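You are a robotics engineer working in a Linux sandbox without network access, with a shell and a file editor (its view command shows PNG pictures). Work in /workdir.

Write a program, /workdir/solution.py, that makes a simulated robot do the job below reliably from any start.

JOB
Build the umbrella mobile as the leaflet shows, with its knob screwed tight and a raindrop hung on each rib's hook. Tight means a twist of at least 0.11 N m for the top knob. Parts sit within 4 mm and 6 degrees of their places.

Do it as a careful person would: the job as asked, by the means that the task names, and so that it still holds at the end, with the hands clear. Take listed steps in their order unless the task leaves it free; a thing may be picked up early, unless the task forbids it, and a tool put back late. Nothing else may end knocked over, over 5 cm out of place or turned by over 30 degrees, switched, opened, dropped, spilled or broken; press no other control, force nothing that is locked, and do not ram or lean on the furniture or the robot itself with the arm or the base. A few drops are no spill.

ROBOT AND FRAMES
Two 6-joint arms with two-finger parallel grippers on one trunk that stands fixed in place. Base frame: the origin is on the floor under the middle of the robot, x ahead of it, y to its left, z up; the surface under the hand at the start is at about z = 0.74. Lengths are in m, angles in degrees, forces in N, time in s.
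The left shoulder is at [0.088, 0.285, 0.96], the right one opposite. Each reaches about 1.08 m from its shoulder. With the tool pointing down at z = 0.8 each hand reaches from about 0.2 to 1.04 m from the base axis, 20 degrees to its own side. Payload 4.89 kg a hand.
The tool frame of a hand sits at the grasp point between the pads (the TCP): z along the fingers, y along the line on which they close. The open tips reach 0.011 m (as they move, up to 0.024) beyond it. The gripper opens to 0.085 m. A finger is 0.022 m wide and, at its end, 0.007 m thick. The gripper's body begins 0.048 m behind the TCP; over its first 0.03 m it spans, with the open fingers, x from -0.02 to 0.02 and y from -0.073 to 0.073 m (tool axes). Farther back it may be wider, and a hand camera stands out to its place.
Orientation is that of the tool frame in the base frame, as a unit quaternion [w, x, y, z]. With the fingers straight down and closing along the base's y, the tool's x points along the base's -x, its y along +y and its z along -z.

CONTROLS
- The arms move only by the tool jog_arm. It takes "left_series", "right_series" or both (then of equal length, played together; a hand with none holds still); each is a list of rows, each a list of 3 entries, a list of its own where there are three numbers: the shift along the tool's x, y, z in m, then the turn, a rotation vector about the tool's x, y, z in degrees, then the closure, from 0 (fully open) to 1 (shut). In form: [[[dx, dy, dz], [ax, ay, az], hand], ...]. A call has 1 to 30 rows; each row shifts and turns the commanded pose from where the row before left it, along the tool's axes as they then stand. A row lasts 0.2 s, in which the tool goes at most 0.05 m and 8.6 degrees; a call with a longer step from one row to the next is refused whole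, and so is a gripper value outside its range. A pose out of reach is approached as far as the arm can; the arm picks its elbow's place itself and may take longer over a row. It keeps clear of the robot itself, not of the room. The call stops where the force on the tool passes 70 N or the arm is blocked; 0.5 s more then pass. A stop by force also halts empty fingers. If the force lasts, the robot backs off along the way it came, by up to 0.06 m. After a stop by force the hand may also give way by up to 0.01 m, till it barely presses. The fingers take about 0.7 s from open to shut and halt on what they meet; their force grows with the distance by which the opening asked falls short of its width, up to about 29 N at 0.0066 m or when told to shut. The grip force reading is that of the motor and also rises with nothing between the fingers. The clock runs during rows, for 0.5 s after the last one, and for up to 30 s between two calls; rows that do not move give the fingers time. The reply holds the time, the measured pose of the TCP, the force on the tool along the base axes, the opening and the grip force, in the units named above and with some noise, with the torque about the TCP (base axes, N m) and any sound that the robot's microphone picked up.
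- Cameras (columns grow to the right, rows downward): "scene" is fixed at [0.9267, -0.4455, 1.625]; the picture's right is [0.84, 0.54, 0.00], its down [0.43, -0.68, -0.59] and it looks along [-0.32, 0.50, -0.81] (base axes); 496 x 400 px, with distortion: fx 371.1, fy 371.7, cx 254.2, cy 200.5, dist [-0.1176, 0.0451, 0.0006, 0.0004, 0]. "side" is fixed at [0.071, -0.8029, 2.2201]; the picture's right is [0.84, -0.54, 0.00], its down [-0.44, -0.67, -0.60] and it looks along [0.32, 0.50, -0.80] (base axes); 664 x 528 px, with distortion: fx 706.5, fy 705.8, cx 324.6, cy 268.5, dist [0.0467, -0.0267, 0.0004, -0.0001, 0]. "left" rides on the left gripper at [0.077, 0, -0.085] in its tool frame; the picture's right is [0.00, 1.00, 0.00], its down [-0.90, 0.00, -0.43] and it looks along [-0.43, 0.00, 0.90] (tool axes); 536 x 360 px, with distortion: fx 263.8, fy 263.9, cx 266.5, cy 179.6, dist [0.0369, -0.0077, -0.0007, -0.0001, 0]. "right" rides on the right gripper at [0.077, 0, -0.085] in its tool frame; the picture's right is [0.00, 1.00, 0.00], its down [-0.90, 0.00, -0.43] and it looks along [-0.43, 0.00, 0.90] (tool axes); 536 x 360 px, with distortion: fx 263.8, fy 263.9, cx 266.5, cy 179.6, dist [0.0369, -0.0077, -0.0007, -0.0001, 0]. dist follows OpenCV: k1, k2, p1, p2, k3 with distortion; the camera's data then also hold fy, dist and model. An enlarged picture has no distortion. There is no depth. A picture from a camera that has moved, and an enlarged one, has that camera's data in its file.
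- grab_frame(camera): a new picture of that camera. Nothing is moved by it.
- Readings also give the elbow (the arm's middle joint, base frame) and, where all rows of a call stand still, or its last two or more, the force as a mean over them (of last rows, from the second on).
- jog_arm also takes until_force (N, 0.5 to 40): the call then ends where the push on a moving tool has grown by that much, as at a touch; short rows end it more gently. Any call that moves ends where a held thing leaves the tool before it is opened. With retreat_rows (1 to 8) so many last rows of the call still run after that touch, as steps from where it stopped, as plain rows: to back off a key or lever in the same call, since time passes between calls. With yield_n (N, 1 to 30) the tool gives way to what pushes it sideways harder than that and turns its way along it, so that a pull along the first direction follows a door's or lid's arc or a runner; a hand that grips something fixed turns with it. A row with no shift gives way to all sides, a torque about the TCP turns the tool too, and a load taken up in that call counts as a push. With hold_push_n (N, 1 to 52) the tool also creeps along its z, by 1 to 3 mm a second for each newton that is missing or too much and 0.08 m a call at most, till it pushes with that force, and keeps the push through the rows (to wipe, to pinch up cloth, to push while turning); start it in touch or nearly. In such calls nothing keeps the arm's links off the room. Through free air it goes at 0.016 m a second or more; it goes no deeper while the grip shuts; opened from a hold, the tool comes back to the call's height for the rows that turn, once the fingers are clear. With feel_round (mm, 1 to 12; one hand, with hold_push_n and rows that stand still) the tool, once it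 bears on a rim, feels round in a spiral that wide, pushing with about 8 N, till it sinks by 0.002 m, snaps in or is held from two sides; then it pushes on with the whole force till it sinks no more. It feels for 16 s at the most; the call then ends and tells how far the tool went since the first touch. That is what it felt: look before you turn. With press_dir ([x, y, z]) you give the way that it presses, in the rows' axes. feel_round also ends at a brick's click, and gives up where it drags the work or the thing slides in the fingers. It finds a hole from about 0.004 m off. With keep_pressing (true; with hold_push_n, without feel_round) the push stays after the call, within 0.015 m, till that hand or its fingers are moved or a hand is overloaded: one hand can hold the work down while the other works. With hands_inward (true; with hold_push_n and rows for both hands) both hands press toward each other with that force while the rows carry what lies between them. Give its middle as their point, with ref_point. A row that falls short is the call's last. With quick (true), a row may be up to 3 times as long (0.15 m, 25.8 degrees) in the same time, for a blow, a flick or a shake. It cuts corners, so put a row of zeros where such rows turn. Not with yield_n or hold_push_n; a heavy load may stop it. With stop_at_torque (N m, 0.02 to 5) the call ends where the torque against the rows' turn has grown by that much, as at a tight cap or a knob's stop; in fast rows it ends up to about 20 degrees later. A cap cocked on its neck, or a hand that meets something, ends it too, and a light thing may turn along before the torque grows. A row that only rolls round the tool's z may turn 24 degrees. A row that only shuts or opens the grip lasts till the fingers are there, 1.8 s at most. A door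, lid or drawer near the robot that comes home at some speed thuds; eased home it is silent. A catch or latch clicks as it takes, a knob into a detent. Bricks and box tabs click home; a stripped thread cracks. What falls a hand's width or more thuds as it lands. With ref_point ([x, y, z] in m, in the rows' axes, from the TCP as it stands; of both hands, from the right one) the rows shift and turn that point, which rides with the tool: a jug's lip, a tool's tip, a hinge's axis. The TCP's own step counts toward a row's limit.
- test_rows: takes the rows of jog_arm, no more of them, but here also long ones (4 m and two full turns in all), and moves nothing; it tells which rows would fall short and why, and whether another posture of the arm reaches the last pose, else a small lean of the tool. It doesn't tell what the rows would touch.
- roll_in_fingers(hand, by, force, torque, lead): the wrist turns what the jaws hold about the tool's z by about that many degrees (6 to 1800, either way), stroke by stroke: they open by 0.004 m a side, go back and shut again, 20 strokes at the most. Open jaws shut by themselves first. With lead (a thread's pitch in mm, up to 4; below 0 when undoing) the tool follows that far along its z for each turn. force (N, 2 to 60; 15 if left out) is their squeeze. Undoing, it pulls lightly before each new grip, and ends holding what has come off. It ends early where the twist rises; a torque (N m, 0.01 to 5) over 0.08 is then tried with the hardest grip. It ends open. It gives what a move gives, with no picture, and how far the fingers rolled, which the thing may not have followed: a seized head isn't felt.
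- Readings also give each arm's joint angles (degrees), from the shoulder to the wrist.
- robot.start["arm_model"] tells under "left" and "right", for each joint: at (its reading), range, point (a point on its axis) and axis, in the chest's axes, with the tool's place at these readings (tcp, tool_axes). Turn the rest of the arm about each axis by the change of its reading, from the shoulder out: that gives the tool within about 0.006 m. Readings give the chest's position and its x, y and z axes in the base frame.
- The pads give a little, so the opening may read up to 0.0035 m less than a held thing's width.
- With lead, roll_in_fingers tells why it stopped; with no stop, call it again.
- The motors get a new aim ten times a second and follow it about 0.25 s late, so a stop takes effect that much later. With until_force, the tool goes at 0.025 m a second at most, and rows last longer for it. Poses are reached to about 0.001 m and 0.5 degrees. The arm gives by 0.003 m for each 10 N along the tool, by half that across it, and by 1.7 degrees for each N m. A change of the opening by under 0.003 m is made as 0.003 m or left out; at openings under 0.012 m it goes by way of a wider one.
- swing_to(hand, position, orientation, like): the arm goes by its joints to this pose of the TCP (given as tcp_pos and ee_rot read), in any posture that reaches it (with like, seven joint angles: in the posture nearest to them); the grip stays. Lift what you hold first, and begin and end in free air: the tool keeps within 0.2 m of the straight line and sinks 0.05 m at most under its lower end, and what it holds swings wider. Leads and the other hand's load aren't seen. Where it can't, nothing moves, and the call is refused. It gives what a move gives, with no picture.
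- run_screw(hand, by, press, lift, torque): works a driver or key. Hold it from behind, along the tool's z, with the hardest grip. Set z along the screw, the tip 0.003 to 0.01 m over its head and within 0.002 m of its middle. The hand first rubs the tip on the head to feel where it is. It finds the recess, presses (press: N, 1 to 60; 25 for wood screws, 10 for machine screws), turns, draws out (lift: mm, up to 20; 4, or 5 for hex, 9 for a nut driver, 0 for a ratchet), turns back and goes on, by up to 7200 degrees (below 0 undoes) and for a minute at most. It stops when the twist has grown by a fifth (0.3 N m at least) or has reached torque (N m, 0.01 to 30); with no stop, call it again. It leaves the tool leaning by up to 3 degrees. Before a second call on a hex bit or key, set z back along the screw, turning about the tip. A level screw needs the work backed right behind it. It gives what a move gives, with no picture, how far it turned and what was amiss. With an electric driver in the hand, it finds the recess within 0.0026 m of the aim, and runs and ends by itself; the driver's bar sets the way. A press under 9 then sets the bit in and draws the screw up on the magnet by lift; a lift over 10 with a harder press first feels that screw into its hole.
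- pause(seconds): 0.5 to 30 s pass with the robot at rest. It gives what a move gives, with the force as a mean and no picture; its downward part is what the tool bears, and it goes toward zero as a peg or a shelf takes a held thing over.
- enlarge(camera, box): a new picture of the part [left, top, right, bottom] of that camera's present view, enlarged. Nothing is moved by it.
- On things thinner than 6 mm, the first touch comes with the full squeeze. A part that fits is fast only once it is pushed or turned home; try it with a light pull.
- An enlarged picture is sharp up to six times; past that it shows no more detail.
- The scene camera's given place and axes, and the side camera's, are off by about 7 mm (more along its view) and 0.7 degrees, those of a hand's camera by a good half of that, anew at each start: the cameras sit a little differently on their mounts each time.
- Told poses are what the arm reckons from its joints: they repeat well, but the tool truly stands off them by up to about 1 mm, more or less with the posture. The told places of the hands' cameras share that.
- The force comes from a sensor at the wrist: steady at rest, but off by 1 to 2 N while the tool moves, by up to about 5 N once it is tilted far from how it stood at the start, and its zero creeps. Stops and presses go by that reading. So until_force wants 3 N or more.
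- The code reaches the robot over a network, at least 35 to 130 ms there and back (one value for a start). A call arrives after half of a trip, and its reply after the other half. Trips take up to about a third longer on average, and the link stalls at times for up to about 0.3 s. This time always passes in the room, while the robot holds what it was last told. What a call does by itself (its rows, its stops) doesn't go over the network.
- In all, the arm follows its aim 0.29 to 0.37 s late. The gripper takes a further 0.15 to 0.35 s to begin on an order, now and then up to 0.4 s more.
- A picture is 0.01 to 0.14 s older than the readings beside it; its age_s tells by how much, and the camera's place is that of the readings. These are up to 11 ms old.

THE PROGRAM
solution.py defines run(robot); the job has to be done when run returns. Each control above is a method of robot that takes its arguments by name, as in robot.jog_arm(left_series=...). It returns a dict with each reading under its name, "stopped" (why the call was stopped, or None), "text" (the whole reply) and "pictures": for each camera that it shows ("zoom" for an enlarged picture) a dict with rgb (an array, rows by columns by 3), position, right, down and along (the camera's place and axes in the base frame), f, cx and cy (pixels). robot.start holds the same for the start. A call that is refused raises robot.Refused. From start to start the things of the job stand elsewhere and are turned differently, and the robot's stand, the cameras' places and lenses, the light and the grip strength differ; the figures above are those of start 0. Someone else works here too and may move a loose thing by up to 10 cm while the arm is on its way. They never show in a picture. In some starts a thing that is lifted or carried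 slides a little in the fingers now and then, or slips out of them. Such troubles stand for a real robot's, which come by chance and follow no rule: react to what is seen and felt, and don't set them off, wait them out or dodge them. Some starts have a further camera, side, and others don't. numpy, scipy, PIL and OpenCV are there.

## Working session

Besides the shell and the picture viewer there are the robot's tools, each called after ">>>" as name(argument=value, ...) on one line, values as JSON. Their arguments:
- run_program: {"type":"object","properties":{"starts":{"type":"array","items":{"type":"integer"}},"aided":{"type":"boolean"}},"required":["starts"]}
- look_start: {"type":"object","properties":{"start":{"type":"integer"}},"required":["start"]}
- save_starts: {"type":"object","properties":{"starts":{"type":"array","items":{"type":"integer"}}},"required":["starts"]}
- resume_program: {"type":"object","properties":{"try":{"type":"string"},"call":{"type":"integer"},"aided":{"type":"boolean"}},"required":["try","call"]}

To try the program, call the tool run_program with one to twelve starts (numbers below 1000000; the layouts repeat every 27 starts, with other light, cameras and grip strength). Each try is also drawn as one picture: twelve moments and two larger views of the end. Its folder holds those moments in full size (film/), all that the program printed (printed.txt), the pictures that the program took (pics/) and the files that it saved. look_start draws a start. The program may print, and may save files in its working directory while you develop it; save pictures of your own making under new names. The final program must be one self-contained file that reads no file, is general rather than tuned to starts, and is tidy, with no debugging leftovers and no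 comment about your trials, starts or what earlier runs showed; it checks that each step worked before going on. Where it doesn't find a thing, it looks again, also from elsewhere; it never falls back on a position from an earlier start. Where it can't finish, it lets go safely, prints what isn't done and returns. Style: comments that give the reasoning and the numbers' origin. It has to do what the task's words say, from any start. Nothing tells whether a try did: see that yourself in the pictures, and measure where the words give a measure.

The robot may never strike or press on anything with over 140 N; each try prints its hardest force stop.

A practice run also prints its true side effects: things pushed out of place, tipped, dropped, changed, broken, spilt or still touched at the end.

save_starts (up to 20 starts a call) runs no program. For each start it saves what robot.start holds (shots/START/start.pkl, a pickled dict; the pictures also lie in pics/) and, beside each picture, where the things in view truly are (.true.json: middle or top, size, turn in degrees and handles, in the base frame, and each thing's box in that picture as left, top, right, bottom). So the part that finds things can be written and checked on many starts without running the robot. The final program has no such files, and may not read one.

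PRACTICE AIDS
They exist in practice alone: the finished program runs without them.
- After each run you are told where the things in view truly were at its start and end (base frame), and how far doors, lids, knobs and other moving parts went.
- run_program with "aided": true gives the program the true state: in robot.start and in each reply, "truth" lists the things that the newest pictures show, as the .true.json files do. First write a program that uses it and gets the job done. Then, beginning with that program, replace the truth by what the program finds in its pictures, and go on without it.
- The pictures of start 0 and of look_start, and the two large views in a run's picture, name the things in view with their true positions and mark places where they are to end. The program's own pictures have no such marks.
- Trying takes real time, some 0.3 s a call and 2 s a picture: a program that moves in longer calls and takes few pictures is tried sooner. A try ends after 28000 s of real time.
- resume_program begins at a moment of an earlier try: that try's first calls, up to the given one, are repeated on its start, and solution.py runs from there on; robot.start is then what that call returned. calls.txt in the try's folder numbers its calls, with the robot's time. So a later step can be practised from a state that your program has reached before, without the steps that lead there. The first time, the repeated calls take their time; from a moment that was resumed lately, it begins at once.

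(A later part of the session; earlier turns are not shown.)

```bash
cd /workdir && ls && cat build.py && cat dev/hooks.py && wc -l src/*.py
```

```text
build.py
dev
pics
runs
shots
solution.py
src
start0
v
import sys,glob
a=dict(x.split('=',1) for x in sys.argv[1:] if '=' in x)
s=''.join(open(f).read() for f in sorted(glob.glob('/workdir/src/*.py')))
if 'final' in sys.argv:
    s=''.join(l for l in s.splitlines(True) if not l.rstrip().endswith('# DEV'))
else:
    s+=open('/workdir/dev/hooks.py').read()
    s+='RESUME = %r\nSTOP_AT = %r\n'%(open(a['resume'],'rb').read() if 'resume' in a else None,a.get('stop'))
    if 'extra' in a: s+=open(a['extra']).read()
compile(s,'solution.py','exec'); open('/workdir/solution.py','w').write(s); print(len(s.splitlines()),'lines')


# ---- dev hooks ----
import json, pickle, traceback
from PIL import Image
np.set_printoptions(precision=2, suppress=True, linewidth=200)
_S = dict(n=0, calls=0, t=0.0, job=None)
def P(T): return '[%.4f %.4f %.4f yaw %.2f]' % (*place(T), yaw_of(T))
def log(*a):
    s = ' '.join('%.3g' % x if isinstance(x, float) else str(x).replace('\n', '') for x in a)
    with open('log.txt', 'a') as f: f.write('c%d p%d t%.0f %s\n' % (_S['calls'], _S['n'], _S['t'], s))
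class _Robot:
    def __init__(s, r): s._r = r; s.start = r.start; s.Refused = r.Refused
    def __getattr__(s, name):
        f = getattr(s._r, name)
        def call(**k):
            r = f(**k); _S['calls'] += 1; _S['t'] = r.get('time', _S['t']); _S['last'] = r
            with open('replies.txt', 'a') as o: o.write('c%d %s %s\n%s\n' % (_S['calls'], name, {a: b for a, b in k.items() if 'series' not in a}, r['text']))
            if r.get('stopped') and 'until_force' not in k: log('STOPPED', name, r['stopped'])
            if r.get('sound'): log('SOUND', r['sound'])
            return r
        return call
_look = Arm.look
def look(self, *a, **k):
    v = _look(self, *a, **k); pic = _S['last']['pictures']['zoom']; _S['n'] += 1; j = _S['job']
    name = 'q%03d' % _S['n']
    Image.fromarray(np.asarray(pic['rgb']).astype(np.uint8)).save(name + '.png')
    d = {k: np.asarray(x).tolist() for k, x in pic.items() if k != 'rgb'}
    d.update(pose=v.pose.tolist(), tool=self.pose.tolist(), other=(j.left if self is j.right else j.right).pose.tolist(), arm=self.name,
             where={k: T.tolist() for k, T in j.where.items()}, part=j.todo[0].name if j.todo else '',
             held=None if not j.todo or j.todo[0].held is None else j.todo[0].held.tolist(), by=traceback.extract_stack()[-2].name)
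    json.dump(d, open(name + '.json', 'w'))
    return v
Arm.look = look
def _plain(o): return {k: v for k, v in vars(o).items() if k not in ('robot', 'left', 'right', 'todo', 'done', 'model')}
def checkpoint(job):
    d = dict(job=_plain(job), left=_plain(job.left), right=_plain(job.right), S={k: _S[k] for k in ('n', 'calls', 't')},
             todo=[(p.name, p.site, p.held) for p in job.todo], done=[(p.name, p.site, p.held) for p in job.done])
    pickle.dump(d, open('state_%d.pkl' % _S['calls'], 'wb')); log('== checkpoint', job.todo[0].name if job.todo else 'end')
    if job.todo and job.todo[0].name == STOP_AT: raise SystemExit
def restore(job):
    _S['job'] = job
    if RESUME:
        d = pickle.loads(RESUME); by = {p.name: p for p in job.todo}
        vars(job).update(d['job']); vars(job.left).update(d['left']); vars(job.right).update(d['right']); _S.update(d['S'])
        for key in ('todo', 'done'):
            for n, site, held in d[key]: by[n].site, by[n].held = site, held
            setattr(job, key, [by[n] for n, _, _ in d[key]])
_run = run
def run(robot):
    try: _run(_Robot(robot))
    except SystemExit: pass
    except Exception: log('CRASH', traceback.format_exc()); traceback.print_exc()
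    4 src/00_head.py
   63 src/10_frames.py
  256 src/20_vision.py
   88 src/30_parts.py
  158 src/40_arm.py
  363 src/50_job.py
  932 total
```

```bash
cd /workdir && cat src/00_head.py src/10_frames.py src/20_vision.py
```

```text
"""Builds the umbrella mobile."""

from dataclasses import dataclass

import cv2
import numpy as np
from scipy.spatial.transform import Rotation

MM = 0.001


# ---------------------------------------------------------------------------
# Frames. A pose is a 4 x 4 matrix in metres; angles are in degrees.
# ---------------------------------------------------------------------------

def shift(x=0.0, y=0.0, z=0.0):
    T = np.eye(4)
    T[:3, 3] = x, y, z
    return T


def turn(x=0.0, y=0.0, z=0.0):
    """A turn by the rotation vector (x, y, z)."""
    T = np.eye(4)
    T[:3, :3] = cv2.Rodrigues(np.radians([x, y, z]).astype(float))[0]
    return T


def nudge(v):
    """A small change of pose: three shifts in mm, then three turns in degrees."""
    return shift(*(np.asarray(v[:3]) * MM)) @ turn(*v[3:6])


def as_nudge(T):
    return np.r_[T[:3, 3] / MM, Rotation.from_matrix(T[:3, :3]).as_rotvec(degrees=True)]


def inv(T):
    return np.linalg.inv(T)


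def carry(T, points):
    return np.asarray(points, float) @ T[:3, :3].T + T[:3, 3]


def place(T):
    return T[:3, 3].copy()


def yaw_of(T):
    return np.degrees(np.arctan2(T[1, 0], T[0, 0]))


def bearing(v):
    return np.degrees(np.arctan2(v[1], v[0]))


def wrap(angle, period=360.0):
    return (angle + period / 2) % period - period / 2


def upright(p, yaw):
    return shift(*p) @ turn(z=yaw)


def unit(v):
    return v / np.maximum(np.linalg.norm(v, axis=-1, keepdims=True), 1e-12)


# ---------------------------------------------------------------------------
# Vision. Every part has a face of one colour and a known outline. The outline
# is laid into the picture, the nearest border of that colour is sought along
# each normal, and the pose is solved for by least squares.
# ---------------------------------------------------------------------------

class View:
    """An enlarged, hence undistorted, picture with the camera's pose."""

    def __init__(self, picture, offset, mount):
        axes = np.array([picture[k] for k in ("right", "down", "along")], float).T
        self.told = shift(*picture["position"])
        self.told[:3, :3] = Rotation.from_matrix(axes).as_matrix()
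        self.pose = offset @ self.told @ mount
        self.f = float(picture["f"])
        self.centre = np.array([picture["cx"], picture["cy"]], float)
        self.rgb = cv2.GaussianBlur(np.asarray(picture["rgb"], np.float32), (0, 0), 0.7)
        self.size = np.array(self.rgb.shape[1::-1])

    def pixels(self, points):
        """Where points, given in the camera's frame, lie in the picture."""
        return self.centre + self.f * points[..., :2] / np.maximum(points[..., 2:], 0.01)

    def project(self, points):
        return self.pixels(carry(inv(self.pose), points))

    def on_level(self, pixels, z):
        """The points at height z that these pixels show."""
        pixels = np.asarray(pixels, float)
        rays = np.concatenate([(pixels - self.centre) / self.f, np.ones_like(pixels[..., :1])], -1)
        rays = rays @ self.pose[:3, :3].T
        eye = place(self.pose)
        return eye + rays * (z - eye[2]) / np.minimum(rays[..., 2:], -1e-3)

    def shows(self, pixels, margin=2):
        return np.all((pixels >= margin) & (pixels <= self.size - 1 - margin), axis=-1)

    def colours(self, pixels):
        return cv2.remap(self.rgb, pixels.astype(np.float32), None, cv2.INTER_LINEAR,
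                         borderMode=cv2.BORDER_REPLICATE)


def tint(rgb):
    """Red and blue against green, which shade leaves alone, and the brightness; all as logs."""
    r, g, b = np.moveaxis(np.log(rgb + 12.0), -1, 0)
    return np.stack([r - g, b - g, (r + g + b) / 3], -1)


class Paint:
    """A colour, as ranges of red against green, blue against green and blue against red."""

    def __init__(self, rg=(-9, 9), bg=(-9, 9), br=(-9, 9)):
        self.low, self.high = np.array([rg, bg, br], float).T

    def member(self, rgb):
        t = tint(rgb)
        t[..., 2] = t[..., 1] - t[..., 0]
        return np.clip(0.5 + np.minimum(t - self.low, self.high - t).min(-1) / 0.12, 0, 1)

    def likeness(self, lines):
        """As member, narrowed to the tone that the inner halves of these lines have in this light."""
        like, t = self.member(lines), tint(lines)
        half = lines.shape[1] // 2
        inner = t[:, :half][like[:, :half] > 0.5]
        if len(inner) < 10:
            return 0 * like
        return like * np.exp(-0.5 * np.sum(((t - np.median(inner, 0)) / [0.25, 0.25, 0.7]) ** 2, -1))


class Outline:
    """Points along the border of a face, with the border's direction and the way out of the face."""

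    def __init__(self, points, along, outward, paint):
        self.points, self.along, self.outward, self.paint = points, along, outward, paint

    def seen_from(self, eye):
        return self


def flat_outline(corners, frame, paint, spacing=1.5, hole=False, skip=()):
    """The outline of a polygon (mm) in the x-y plane of frame, less the sides named in skip."""
    corners = np.asarray(corners, float)
    ends = np.roll(corners, -1, axis=0)
    area = np.sum(corners[:, 0] * ends[:, 1] - corners[:, 1] * ends[:, 0])
    side = np.sign(area) * (-1 if hole else 1)
    points, along = [], []
    for i, (a, b) in enumerate(zip(corners, ends)):
        n = 0 if i in skip else int(round(np.linalg.norm(b - a) / spacing))
        for s in (np.arange(n) + 0.5) / max(n, 1):
            points.append([*(a + s * (b - a)) * MM, 0])
            along.append([*unit(b - a), 0])
    along = np.array(along)
    outward = side * np.cross(along, [0, 0, 1])
    R = frame[:3, :3]
    return Outline(carry(frame, points), along @ R.T, outward @ R.T, paint)


def joined(*outlines):
    fields = [np.concatenate([getattr(o, k) for o in outlines]) for k in ("points", "along", "outward")]
    return Outline(*fields, outlines[0].paint)


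class Plate:
    """A flat part in its x-z plane, 4 mm thick. The face toward the camera is the one seen."""

    def __init__(self, corners, paint, hole=None):
        self.corners, self.faces = np.asarray(corners, float), []
        for y in (-2 * MM, 2 * MM):
            frame = shift(y=y) @ turn(x=90)
            rims = [flat_outline(corners, frame, paint, 1.0)]
            rims += [] if hole is None else [flat_outline(hole, frame, paint, 1.0, hole=True)]
            self.faces.append(joined(*rims))
        self.points, self.paint = np.concatenate([face.points for face in self.faces]), paint

    def seen_from(self, eye):
        return self.faces[int(eye[1] > 0)]


class Silhouette:
    """A convex body, given by its corners (mm). Its outline depends on where it is seen from."""

    def __init__(self, corners, paint, spacing=1.0):
        self.points, self.paint, self.spacing = np.asarray(corners, float) * MM, paint, spacing * MM

    def seen_from(self, eye):
        middle = self.points.mean(0)
        ahead = unit(middle - eye)
        across = np.linalg.svd(ahead[None])[2][1:]
        rays = self.points - eye
        flat = 1000 * (rays @ across.T) / (rays @ ahead)[:, None]
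        rim = self.points[cv2.convexHull(flat.astype(np.float32), returnPoints=False)[:, 0]]
        sides = np.roll(rim, -1, axis=0) - rim
        lengths = np.linalg.norm(sides, axis=1)
        ends = np.cumsum(lengths)
        walked = np.arange(0, ends[-1], self.spacing)
        i = np.searchsorted(ends, walked)
        along = unit(sides)[i]
        points = rim[i] + along * (walked - ends[i] + lengths[i])[:, None]
        outward = unit(np.cross(along, points - eye))
        outward *= np.sign(np.sum(outward * (points - middle), axis=1))[:, None]
        return Outline(points, along, outward, self.paint)


def normals_in_picture(view, T, outline):
    """An outline's pixels and outward normals; T is the part's pose in the camera's frame."""
    at = view.pixels(carry(T, outline.points))
    along = unit(view.pixels(carry(T, outline.points + 1e-4 * outline.along)) - at)
    out = view.pixels(carry(T, outline.points + 1e-4 * outline.outward)) - at
    normal = along[:, ::-1] * [1, -1]
    return at, normal * np.sign(np.sum(normal * out, axis=1))[:, None]


def find_borders(view, at, normal, paint, reach):
    """How far out along each normal the paint ends (pixels), and how clearly (0 to 1)."""
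    steps = np.arange(-reach - 5, reach + 6)
    line = at[:, None] + steps[None, :, None] * normal[:, None]
    side = normal[:, None, ::-1] * [1, -1]
    rgb = (view.colours(line) + view.colours(line + side) + view.colours(line - side)) / 3
    like = paint.likeness(rgb) * view.shows(line)
    slope = np.linalg.norm(rgb[:, 2:] - rgb[:, :-2], axis=-1)
    contrast = slope / (np.linalg.norm(rgb[:, 1:-1], axis=-1) + 30)
    k = np.arange(5, len(steps) - 5)
    here, before, after = slope[:, k - 1], slope[:, k - 2], slope[:, k]
    inside = np.maximum(like[:, k - 2], like[:, k - 3])
    outside = np.minimum(like[:, k + 2], like[:, k + 3])
    # A step of 12 % over two pixels is well above the grain and counts in full.
    score = np.minimum(contrast[:, k - 1] / 0.12, 1) * np.maximum(inside - 0.8 * outside, 0)
    score *= (here >= before) & (here > after) & view.shows(line[:, k + 3])
    best = np.argmax(score * np.exp(-0.5 * (steps[k] / (0.8 * reach)) ** 2), axis=1)
    pick = np.arange(len(at)), best
    bend = np.minimum(before[pick] - 2 * here[pick] + after[pick], -1e-6)
    return steps[k][best] + np.clip(0.5 * (before[pick] - after[pick]) / bend, -0.5, 0.5), score[pick]


def fit(sights, poses, spread, reaches=(6, 3, 1.5, 0.8), start=None):
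    """Fits outlines to pictures.

    sights lists (view, outline) pairs; poses(x) gives, for each, the part's pose in the
    camera's frame. spread says how far each unknown may lie from zero, reaches how far
    (mm) borders are sought in each round. Returns x and, for each sight, the share of
    the outline that was found where x puts it.
    """
    spread = np.asarray(spread, float)
    x = np.zeros(len(spread)) if start is None else np.array(start, float)
    for reach in reaches:
        found = []
        for (view, model), T in zip(sights, poses(x)):
            outline = model.seen_from(place(inv(T)))
            at, normal = normals_in_picture(view, T, outline)
            scale = view.f * MM / max(np.median(carry(T, outline.points)[:, 2]), 0.02)
            offset, score = find_borders(view, at, normal, outline.paint, int(max(reach * scale, 3)))
            found.append((view, outline.points, at + offset[:, None] * normal, normal, score, scale))

        def misses(x):
            return [np.sum((view.pixels(carry(T, points)) - border) * normal, axis=1)
                    for (view, points, border, normal, _, _), T in zip(found, poses(x))]

        for tight in (1.0, 0.6, 0.35, 0.35):
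            miss = misses(x)
            # Points far off are other edges and get no say. Neighbours share their errors,
            # so a point is trusted to about a pixel only, not to the tenth that it repeats to.
            weight = np.concatenate([s[4] / (1 + (m / max(0.5 * tight * reach * s[5], 0.7)) ** 2) ** 2
                                     for s, m in zip(found, miss)])
            miss = np.concatenate(miss)
            J = np.stack([np.concatenate(misses(x + 1e-3 * e)) - miss for e in np.eye(len(x))], 1) / 1e-3
            H = J.T @ (weight[:, None] * J) + np.diag(spread ** -2)
            x = x - np.linalg.solve(H, J.T @ (weight * miss) + x / spread ** 2)
    shares = [np.mean((s[4] > 0.25) & (np.abs(m) < max(0.25 * s[5], 1.0))) for s, m in zip(found, misses(x))]
    return x, np.array(shares)


def refit(views, models, T, spread, reaches=(5, 2.5, 1.2, 0.8)):
    """The pose near T at which the models best fit the views, and the shares found, view by model.

    spread holds how far it may shift (mm) and turn (degrees), in T's axes; zero holds it fixed.
    """
    free = np.flatnonzero(spread)

    def moved(x):
        return T @ nudge(np.eye(6)[:, free] @ x)

    sights = [(view, model) for view in views for model in models]
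    x, shares = fit(sights, lambda x: [inv(view.pose) @ moved(x) for view, _ in sights],
                    np.asarray(spread)[free], reaches)
    return moved(x), shares.reshape(len(views), -1)


def search(view, patches, level, around, half, cell, yaws):
    """Where a level pattern of coloured patches best matches the picture, with no first guess.

    patches lists (paint, height in mm over level, corners in mm). The picture is laid flat at
    each patch's height, in cells of the given size up to half from around. A patch scores by its
    paint inside it, less that in a band round it. Returns the best pose and its score (up to 1).
    """
    n = int(half / cell)
    grid = np.stack(np.meshgrid(*[np.arange(-n, n + 1) * cell] * 2), -1) + around[:2]
    maps = []
    for paint, height, _ in patches:
        at = view.project(np.dstack([grid, np.full(grid.shape[:2], level + height * MM)]))
        maps.append((paint.member(view.colours(at)) * view.shows(at)).astype(np.float32))
    k = int(max(np.linalg.norm(corners, axis=1).max() for _, _, corners in patches) * MM / cell) + 5
    best = (None, -1.0)
    for yaw in yaws:
        score = 0
        for flat, (_, _, corners) in zip(maps, patches):
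            inside = np.zeros((2 * k + 1, 2 * k + 1), np.uint8)
            turned = corners @ turn(z=yaw)[:2, :2].T * MM / cell + k
            cv2.fillPoly(inside, [np.round(turned * 16).astype(np.int32)], 1, shift=4)
            band = cv2.dilate(inside, np.ones((7, 7), np.uint8)) - inside
            stencil = (inside / inside.sum() - band / band.sum()).astype(np.float32)
            score = score + cv2.filter2D(flat, -1, stencil, borderType=cv2.BORDER_CONSTANT) / len(patches)
        if score.max() > best[1]:
            best = upright([*grid[np.unravel_index(score.argmax(), score.shape)], level], yaw), score.max()
    return best
```

```bash
cd /workdir && cat src/30_parts.py src/40_arm.py
```

```text
# ---------------------------------------------------------------------------
# The kit. Sizes are in mm, measured in enlarged pictures of the parts; the
# colour ranges leave room for shade, colour cast and overexposure.
# ---------------------------------------------------------------------------

def ngon(n, radius, first=0.0):
    a = np.radians(first + np.arange(n) * 360 / n)
    return radius * np.c_[np.cos(a), np.sin(a)]


def hexagon(across_flats):
    """With flats facing along x."""
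    return ngon(6, across_flats / np.sqrt(3), 30)


def box(length, width, x=0.0, y=0.0):
    return np.array([(-1, -1), (1, -1), (1, 1), (-1, 1)]) * [length / 2, width / 2] + [x, y]


def stack(*layers):
    """The corners of a body from its layers, each a polygon and a height."""
    return np.concatenate([np.c_[corners, np.full(len(corners), z)] for corners, z in layers])


def lathe(*profile):
    return stack(*[(ngon(32, radius), z) for radius, z in profile])


def at(x=0.0, y=0.0, z=0.0):
    return shift(x * MM, y * MM, z * MM)


BLUE = Paint(br=(0.2, 9), bg=(-0.08, 9))
WOOD = Paint(br=(-1.2, -0.25), rg=(0.0, 0.6))
PALE_WOOD = Paint(br=(-0.75, 0.05), rg=(-0.06, 0.4))
RED = Paint(rg=(0.62, 9))
YELLOW = Paint(rg=(-0.12, 0.5), bg=(-9, -0.62))
GREEN = Paint(rg=(-9, -0.08), bg=(-9, -0.45))
GREY = Paint(rg=(-0.11, 0.3), bg=(-0.35, 0.15))

TABLE = 0.74
LEVEL = np.eye(4)

# The base: origin on its top, in the axis of the collar; x toward its narrow end.
BASE_HEIGHT = 22
_a = np.radians(np.arange(0, 360, 3))
PUDDLE = ngon(120, 1) * (88 + 8.9 * np.cos(2 * _a) + 6.03 * np.cos(3 * _a) - 5.06 * np.sin(3 * _a))[:, None]
DUCK_SLOTS = [(46, -42), (-48, -42)]
SPLASH_SLOTS = [(52, 34), (-52, 34)]
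BASE_TOP = joined(flat_outline(PUDDLE, LEVEL, BLUE, 2.5),
                  *[flat_outline(box(length, 5.7, *slot), LEVEL, BLUE, hole=True)
                    for length, slots in ((25.8, DUCK_SLOTS), (15.8, SPLASH_SLOTS)) for slot in slots])
BASE_PATCHES = [(BLUE, 0, PUDDLE)]

# The tray and the rack: origin in the middle of the board's top.
TRAY_HEIGHT, RACK_HEIGHT = 20, 8
TRAY = Silhouette(stack((box(200, 216), 0), (box(200, 216), -TRAY_HEIGHT)), WOOD, 3.0)
TRAY_PATCHES = [(WOOD, 0, box(200, 216))] * 2 + [(YELLOW, 8, ngon(16, 22) + (-43.4, 17.4)),
                                                 (GREEN, 14, ngon(16, 12) + (0.7, 79.7))]
RACK = Silhouette(stack((box(230, 220), 0), (box(230, 220), -RACK_HEIGHT)), WOOD, 3.0)
RACK_PATCHES = [(Paint(br=(-9, -0.25), rg=(0.0, 9)), 0, box(230, 220)),
                (RED, 45, box(70, 200, 18)), (BLUE, 32, box(28, 200, -78))]

# Ducks and splashes: origin on the shoulder, in the middle of the tab.
DUCK = Plate([(-15.2, 0), (15.2, 0), (19.7, 4.5), (20.7, 9.5), (18.4, 15), (13.7, 18.6), (17, 21), (18.8, 23.6),
              (26.9, 26.5), (18.7, 29.3), (16.9, 32.9), (14.2, 34.7), (11, 35.3), (7.8, 34.7), (5.1, 32.9),
              (3.3, 30.2), (2.7, 27), (4.2, 21.6), (-2.5, 21.9), (-8.9, 20.9), (-14.2, 18.5), (-25.8, 24.9),
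              (-20.7, 9.1), (-19.3, 3.8)], YELLOW)
_half = np.array([(13.6, 0), (15.3, 9.5), (23.3, 27.3), (22, 28.8), (8.7, 19.9), (1.2, 36)])
SPLASH = Plate(np.r_[_half, _half[::-1] * (-1, 1)], GREY)

# A rib: origin where the mast's axis meets the hub's top; x toward the hook.
RIB = Plate([(8, 0), (32, 0), (36, -6), (46, -15), (60, -10), (74, -13), (84, -25), (115, -25), (116, -17.5),
             (113, -17.5), (110, -21), (88, -21), (86.5, -10.5), (82.5, -0.7), (76.5, 7.8), (68, 15.7),
             (58, 22.1), (47.5, 26.5), (35, 29.2), (22, 30), (8, 30)], RED)

# A drop: origin in the middle of its lower edge.
_half = np.array([(7, 0), (12, 3.2), (15.7, 8.5), (17, 14.5), (16.6, 19), (1.2, 66)])
DROP = Plate(np.r_[_half, _half[::-1] * (-1, 1)], BLUE, hole=ngon(8, 7.9, 22.5) + (0, 30.7))

# The mast: origin at its foot. The hub: on its top. Cap and knob: on their undersides.
MAST = Silhouette(lathe((8, 23.5), (8, 125.5)), WOOD, 2.0)
HUB = joined(flat_outline(hexagon(56), LEVEL, PALE_WOOD, 1.0),
             *[flat_outline(box(15.2, 5.7, 17.5), turn(z=a), PALE_WOOD, 1.0, hole=True) for a in range(0, 360, 60)])
CAP = Silhouette(lathe((22, 0), (22, 7), (14, 10), (4, 11)), YELLOW)
KNOB = Silhouette(lathe((10, 0), (12.7, 4), (12.7, 15), (11.8, 17.5), (8, 23)), GREEN)


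# ---------------------------------------------------------------------------
# An arm with its gripper and camera.
# ---------------------------------------------------------------------------

class Trouble(Exception):
    """A step has not worked."""


DOWN = np.diag([-1.0, 1.0, -1.0, 1.0])
CAMERA = shift(0.077, 0, -0.085) @ turn(y=-25.5) @ turn(z=90)


def raised(T, mm):
    return at(z=mm) @ T


def at_height(T, z):
    return shift(z=z - T[2, 3]) @ T


def sighting(point, distance, heading, dip):
    """The tool pose whose camera looks at point along this heading, dipping by this angle."""
    T = turn(z=heading) @ turn(y=dip - 64.5) @ DOWN
    return shift(*(point - carry(T @ CAMERA, [0, 0, distance]))) @ T


class Arm:
    def __init__(self, robot, name):
        self.robot, self.name, self.side = robot, name, 1 if name == "left" else -1
        self.shoulder = np.array([0.06, 0.42 * self.side, 0.96])
        self.mount, self.offset = np.eye(4), np.eye(4)
        picture = robot.start["pictures"][name]
        self.f, self.centre = picture["f"], np.array([picture["cx"], picture["cy"]])
        self.size = np.array(picture["rgb"].shape[1::-1])
        self.read(robot.start)
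        self.aim, self.closure = self.pose, 0.0

    def read(self, reply):
        w, x, y, z = reply[self.name + "_ee_rot"]
        T = shift(*reply[self.name + "_tcp_pos"])
        T[:3, :3] = Rotation.from_quat([x, y, z, w]).as_matrix()
        self.pose = self.offset @ T
        self.force = np.array(reply[self.name + "_force"])
        self.width = reply[self.name + "_grip_width"] / MM

    # From the arm model: the wrist's centre is 0.242 m behind the TCP and 0.133 m beside the plane
    # in which the arm bends; a link of 0.1 m leads to it from the end of the forearm, and upper arm
    # and forearm are 0.817 m together, of which 0.812 m leave the elbow slightly bent.

    def heading(self, T):
        """The bearing of the arm's plane with the tool at T."""
        wrist = (carry(T, [0, 0, -0.242]) - self.shoulder)[:2]
        return bearing(wrist) + self.side * np.degrees(np.arcsin(0.133 / max(np.linalg.norm(wrist), 0.15)))

    def reaches(self, T):
        ahead = turn(z=self.heading(T))[:3, :3]
        wrist = carry(T, [0, 0, -0.242]) - self.shoulder
        forearm = (wrist - 0.1 * unit(np.cross(T[:3, 2], ahead[:, 1]))) @ ahead
        return np.hypot(forearm[0], forearm[2]) < 0.812

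    def eased(self, T):
        """T, with the fingers leaning away from the robot as far as it takes to reach it."""
        axis = -turn(z=self.heading(T))[:3, 1]
        for lean in np.arange(0, 45, 0.5):
            leaning = shift(*place(T)) @ turn(*lean * axis) @ shift(*-place(T)) @ T
            if self.reaches(leaning):
                return leaning
        raise Trouble(f"the {self.name} hand cannot reach that far")

    def posture(self, T):
        """A pose as place, lean and yaw. The wrist rolls 175 degrees either way from the arm's
        heading, so the yaw is counted from there and a move never crosses the wrist's stop."""
        axis = np.cross(T[:3, 2], [0, 0, 1])
        lean = unit(axis) * np.degrees(np.arctan2(np.linalg.norm(axis), -T[2, 2]))
        middle = self.heading(T)
        return np.r_[place(T), lean, middle + wrap(yaw_of(turn(*-lean) @ T @ DOWN) - middle)]

    def roll(self, T):
        return self.posture(T)[6] - self.heading(T)

    def line(self, start, goal, stride):
        """Poses from start to goal, at most stride (mm) and a row's 8.6 degrees apart."""
        a, b = self.posture(start), self.posture(goal)
        n = int(max(np.linalg.norm((b - a)[:3]) / (stride * MM), np.linalg.norm((b - a)[3:]) / 8.4)) + 1
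        while True:
            poses = [self.eased(shift(*q[:3]) @ turn(*q[3:6]) @ turn(z=q[6]) @ DOWN) for q in np.linspace(a, b, n + 1)[1:]]
            if all(np.linalg.norm(as_nudge(inv(p) @ q)[3:]) < 8.5 for p, q in zip([start] + poses, poses)):
                return poses
            n += 1 + n // 4

    def jog(self, poses, **options):
        """Plays the poses as rows. Returns why the robot stopped, if it did."""
        steps = [as_nudge(inv(a) @ b) for a, b in zip([self.aim] + poses, poses)]
        rows = [[(s[:3] * MM).tolist(), s[3:].tolist(), self.closure] for s in steps]
        for i in range(0, len(rows), 30):
            reply = self.robot.jog_arm(**{self.name + "_series": rows[i:i + 30]}, **options)
            self.read(reply)
            if reply["stopped"]:
                self.aim = self.pose
                return reply["stopped"]
        self.aim = poses[-1]
        return None

    def move(self, *goals, stride=40):
        """Straight from goal to goal through free air. A still row keeps each corner sharp."""
        poses = [self.aim]
        for goal in goals:
            poses += self.line(poses[-1], goal, stride)
            poses += poses[-1:]
        stopped = self.jog(poses[1:] + poses[-1:])
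        miss = as_nudge(inv(self.aim) @ self.pose)
        if stopped or np.linalg.norm(miss[:3]) > 4 or np.linalg.norm(miss[3:]) > 2:
            self.aim = self.pose
            raise Trouble(f"the {self.name} hand stopped on its way ({stopped or 'it fell short'})")
        # Rows are relative, so the pose that the robot holds has to be reckoned along. Half of
        # what is missing is put down to that reckoning, the rest to friction in the joints.
        self.aim = shift(*(place(self.pose) - place(self.aim)) / 2) @ self.aim

    def travel(self, goal, height):
        """Up to the given height, across, and down to the goal."""
        top = [at_height(T, max(height, T[2, 3])) for T in (self.aim, goal)]
        self.move(*top, goal)

    def trim(self, goal, tip=(0, 0, 0)):
        """Moves to the goal, and once more if the tip (in the tool's frame) is left beside its place."""
        self.move(goal)
        miss = carry(goal, tip) - carry(self.pose, tip)
        if np.linalg.norm(miss[:2]) > 0.35 * MM:
            self.move(shift(*miss) @ self.aim)

    def feel(self, goal, force, stride=3):
        """Toward the goal till the push has grown by force. Returns whether it has."""
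        start = self.aim
        stopped = self.jog(self.line(start, goal, stride), until_force=force)
        if stopped:
            way = unit(place(goal) - place(start))
            self.aim = shift(*way * (way @ (place(self.pose) - place(start)))) @ start
        return bool(stopped)

    def set_fingers(self, opening):
        self.closure = float(np.clip(1 - opening / 85, 0, 1))
        self.jog([self.aim] * 2)

    def look(self, points=None, margin=10):
        """A picture, enlarged to hold the points with a margin (mm), at most six times."""
        low, high = np.zeros(2), self.size.astype(float)
        if points is not None:
            seen = carry(inv(self.pose @ CAMERA @ self.mount), points)
            depth = np.maximum(seen[:, 2:], 0.03)
            pixels, pad = self.centre + self.f * seen[:, :2] / depth, self.f * margin * MM / depth
            low = np.clip((pixels - pad).min(0), 0, self.size)
            high = np.clip((pixels + pad).max(0), 0, self.size)
        span = self.size * np.clip(np.max((high - low) / self.size), 1 / 6, 1)
        corner = np.clip((low + high - span) / 2, 0, self.size - span)
        reply = self.robot.enlarge(camera=self.name, box=[int(round(v)) for v in (*corner, *(corner + span))])
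        return View(reply["pictures"]["zoom"], self.offset, self.mount)
```

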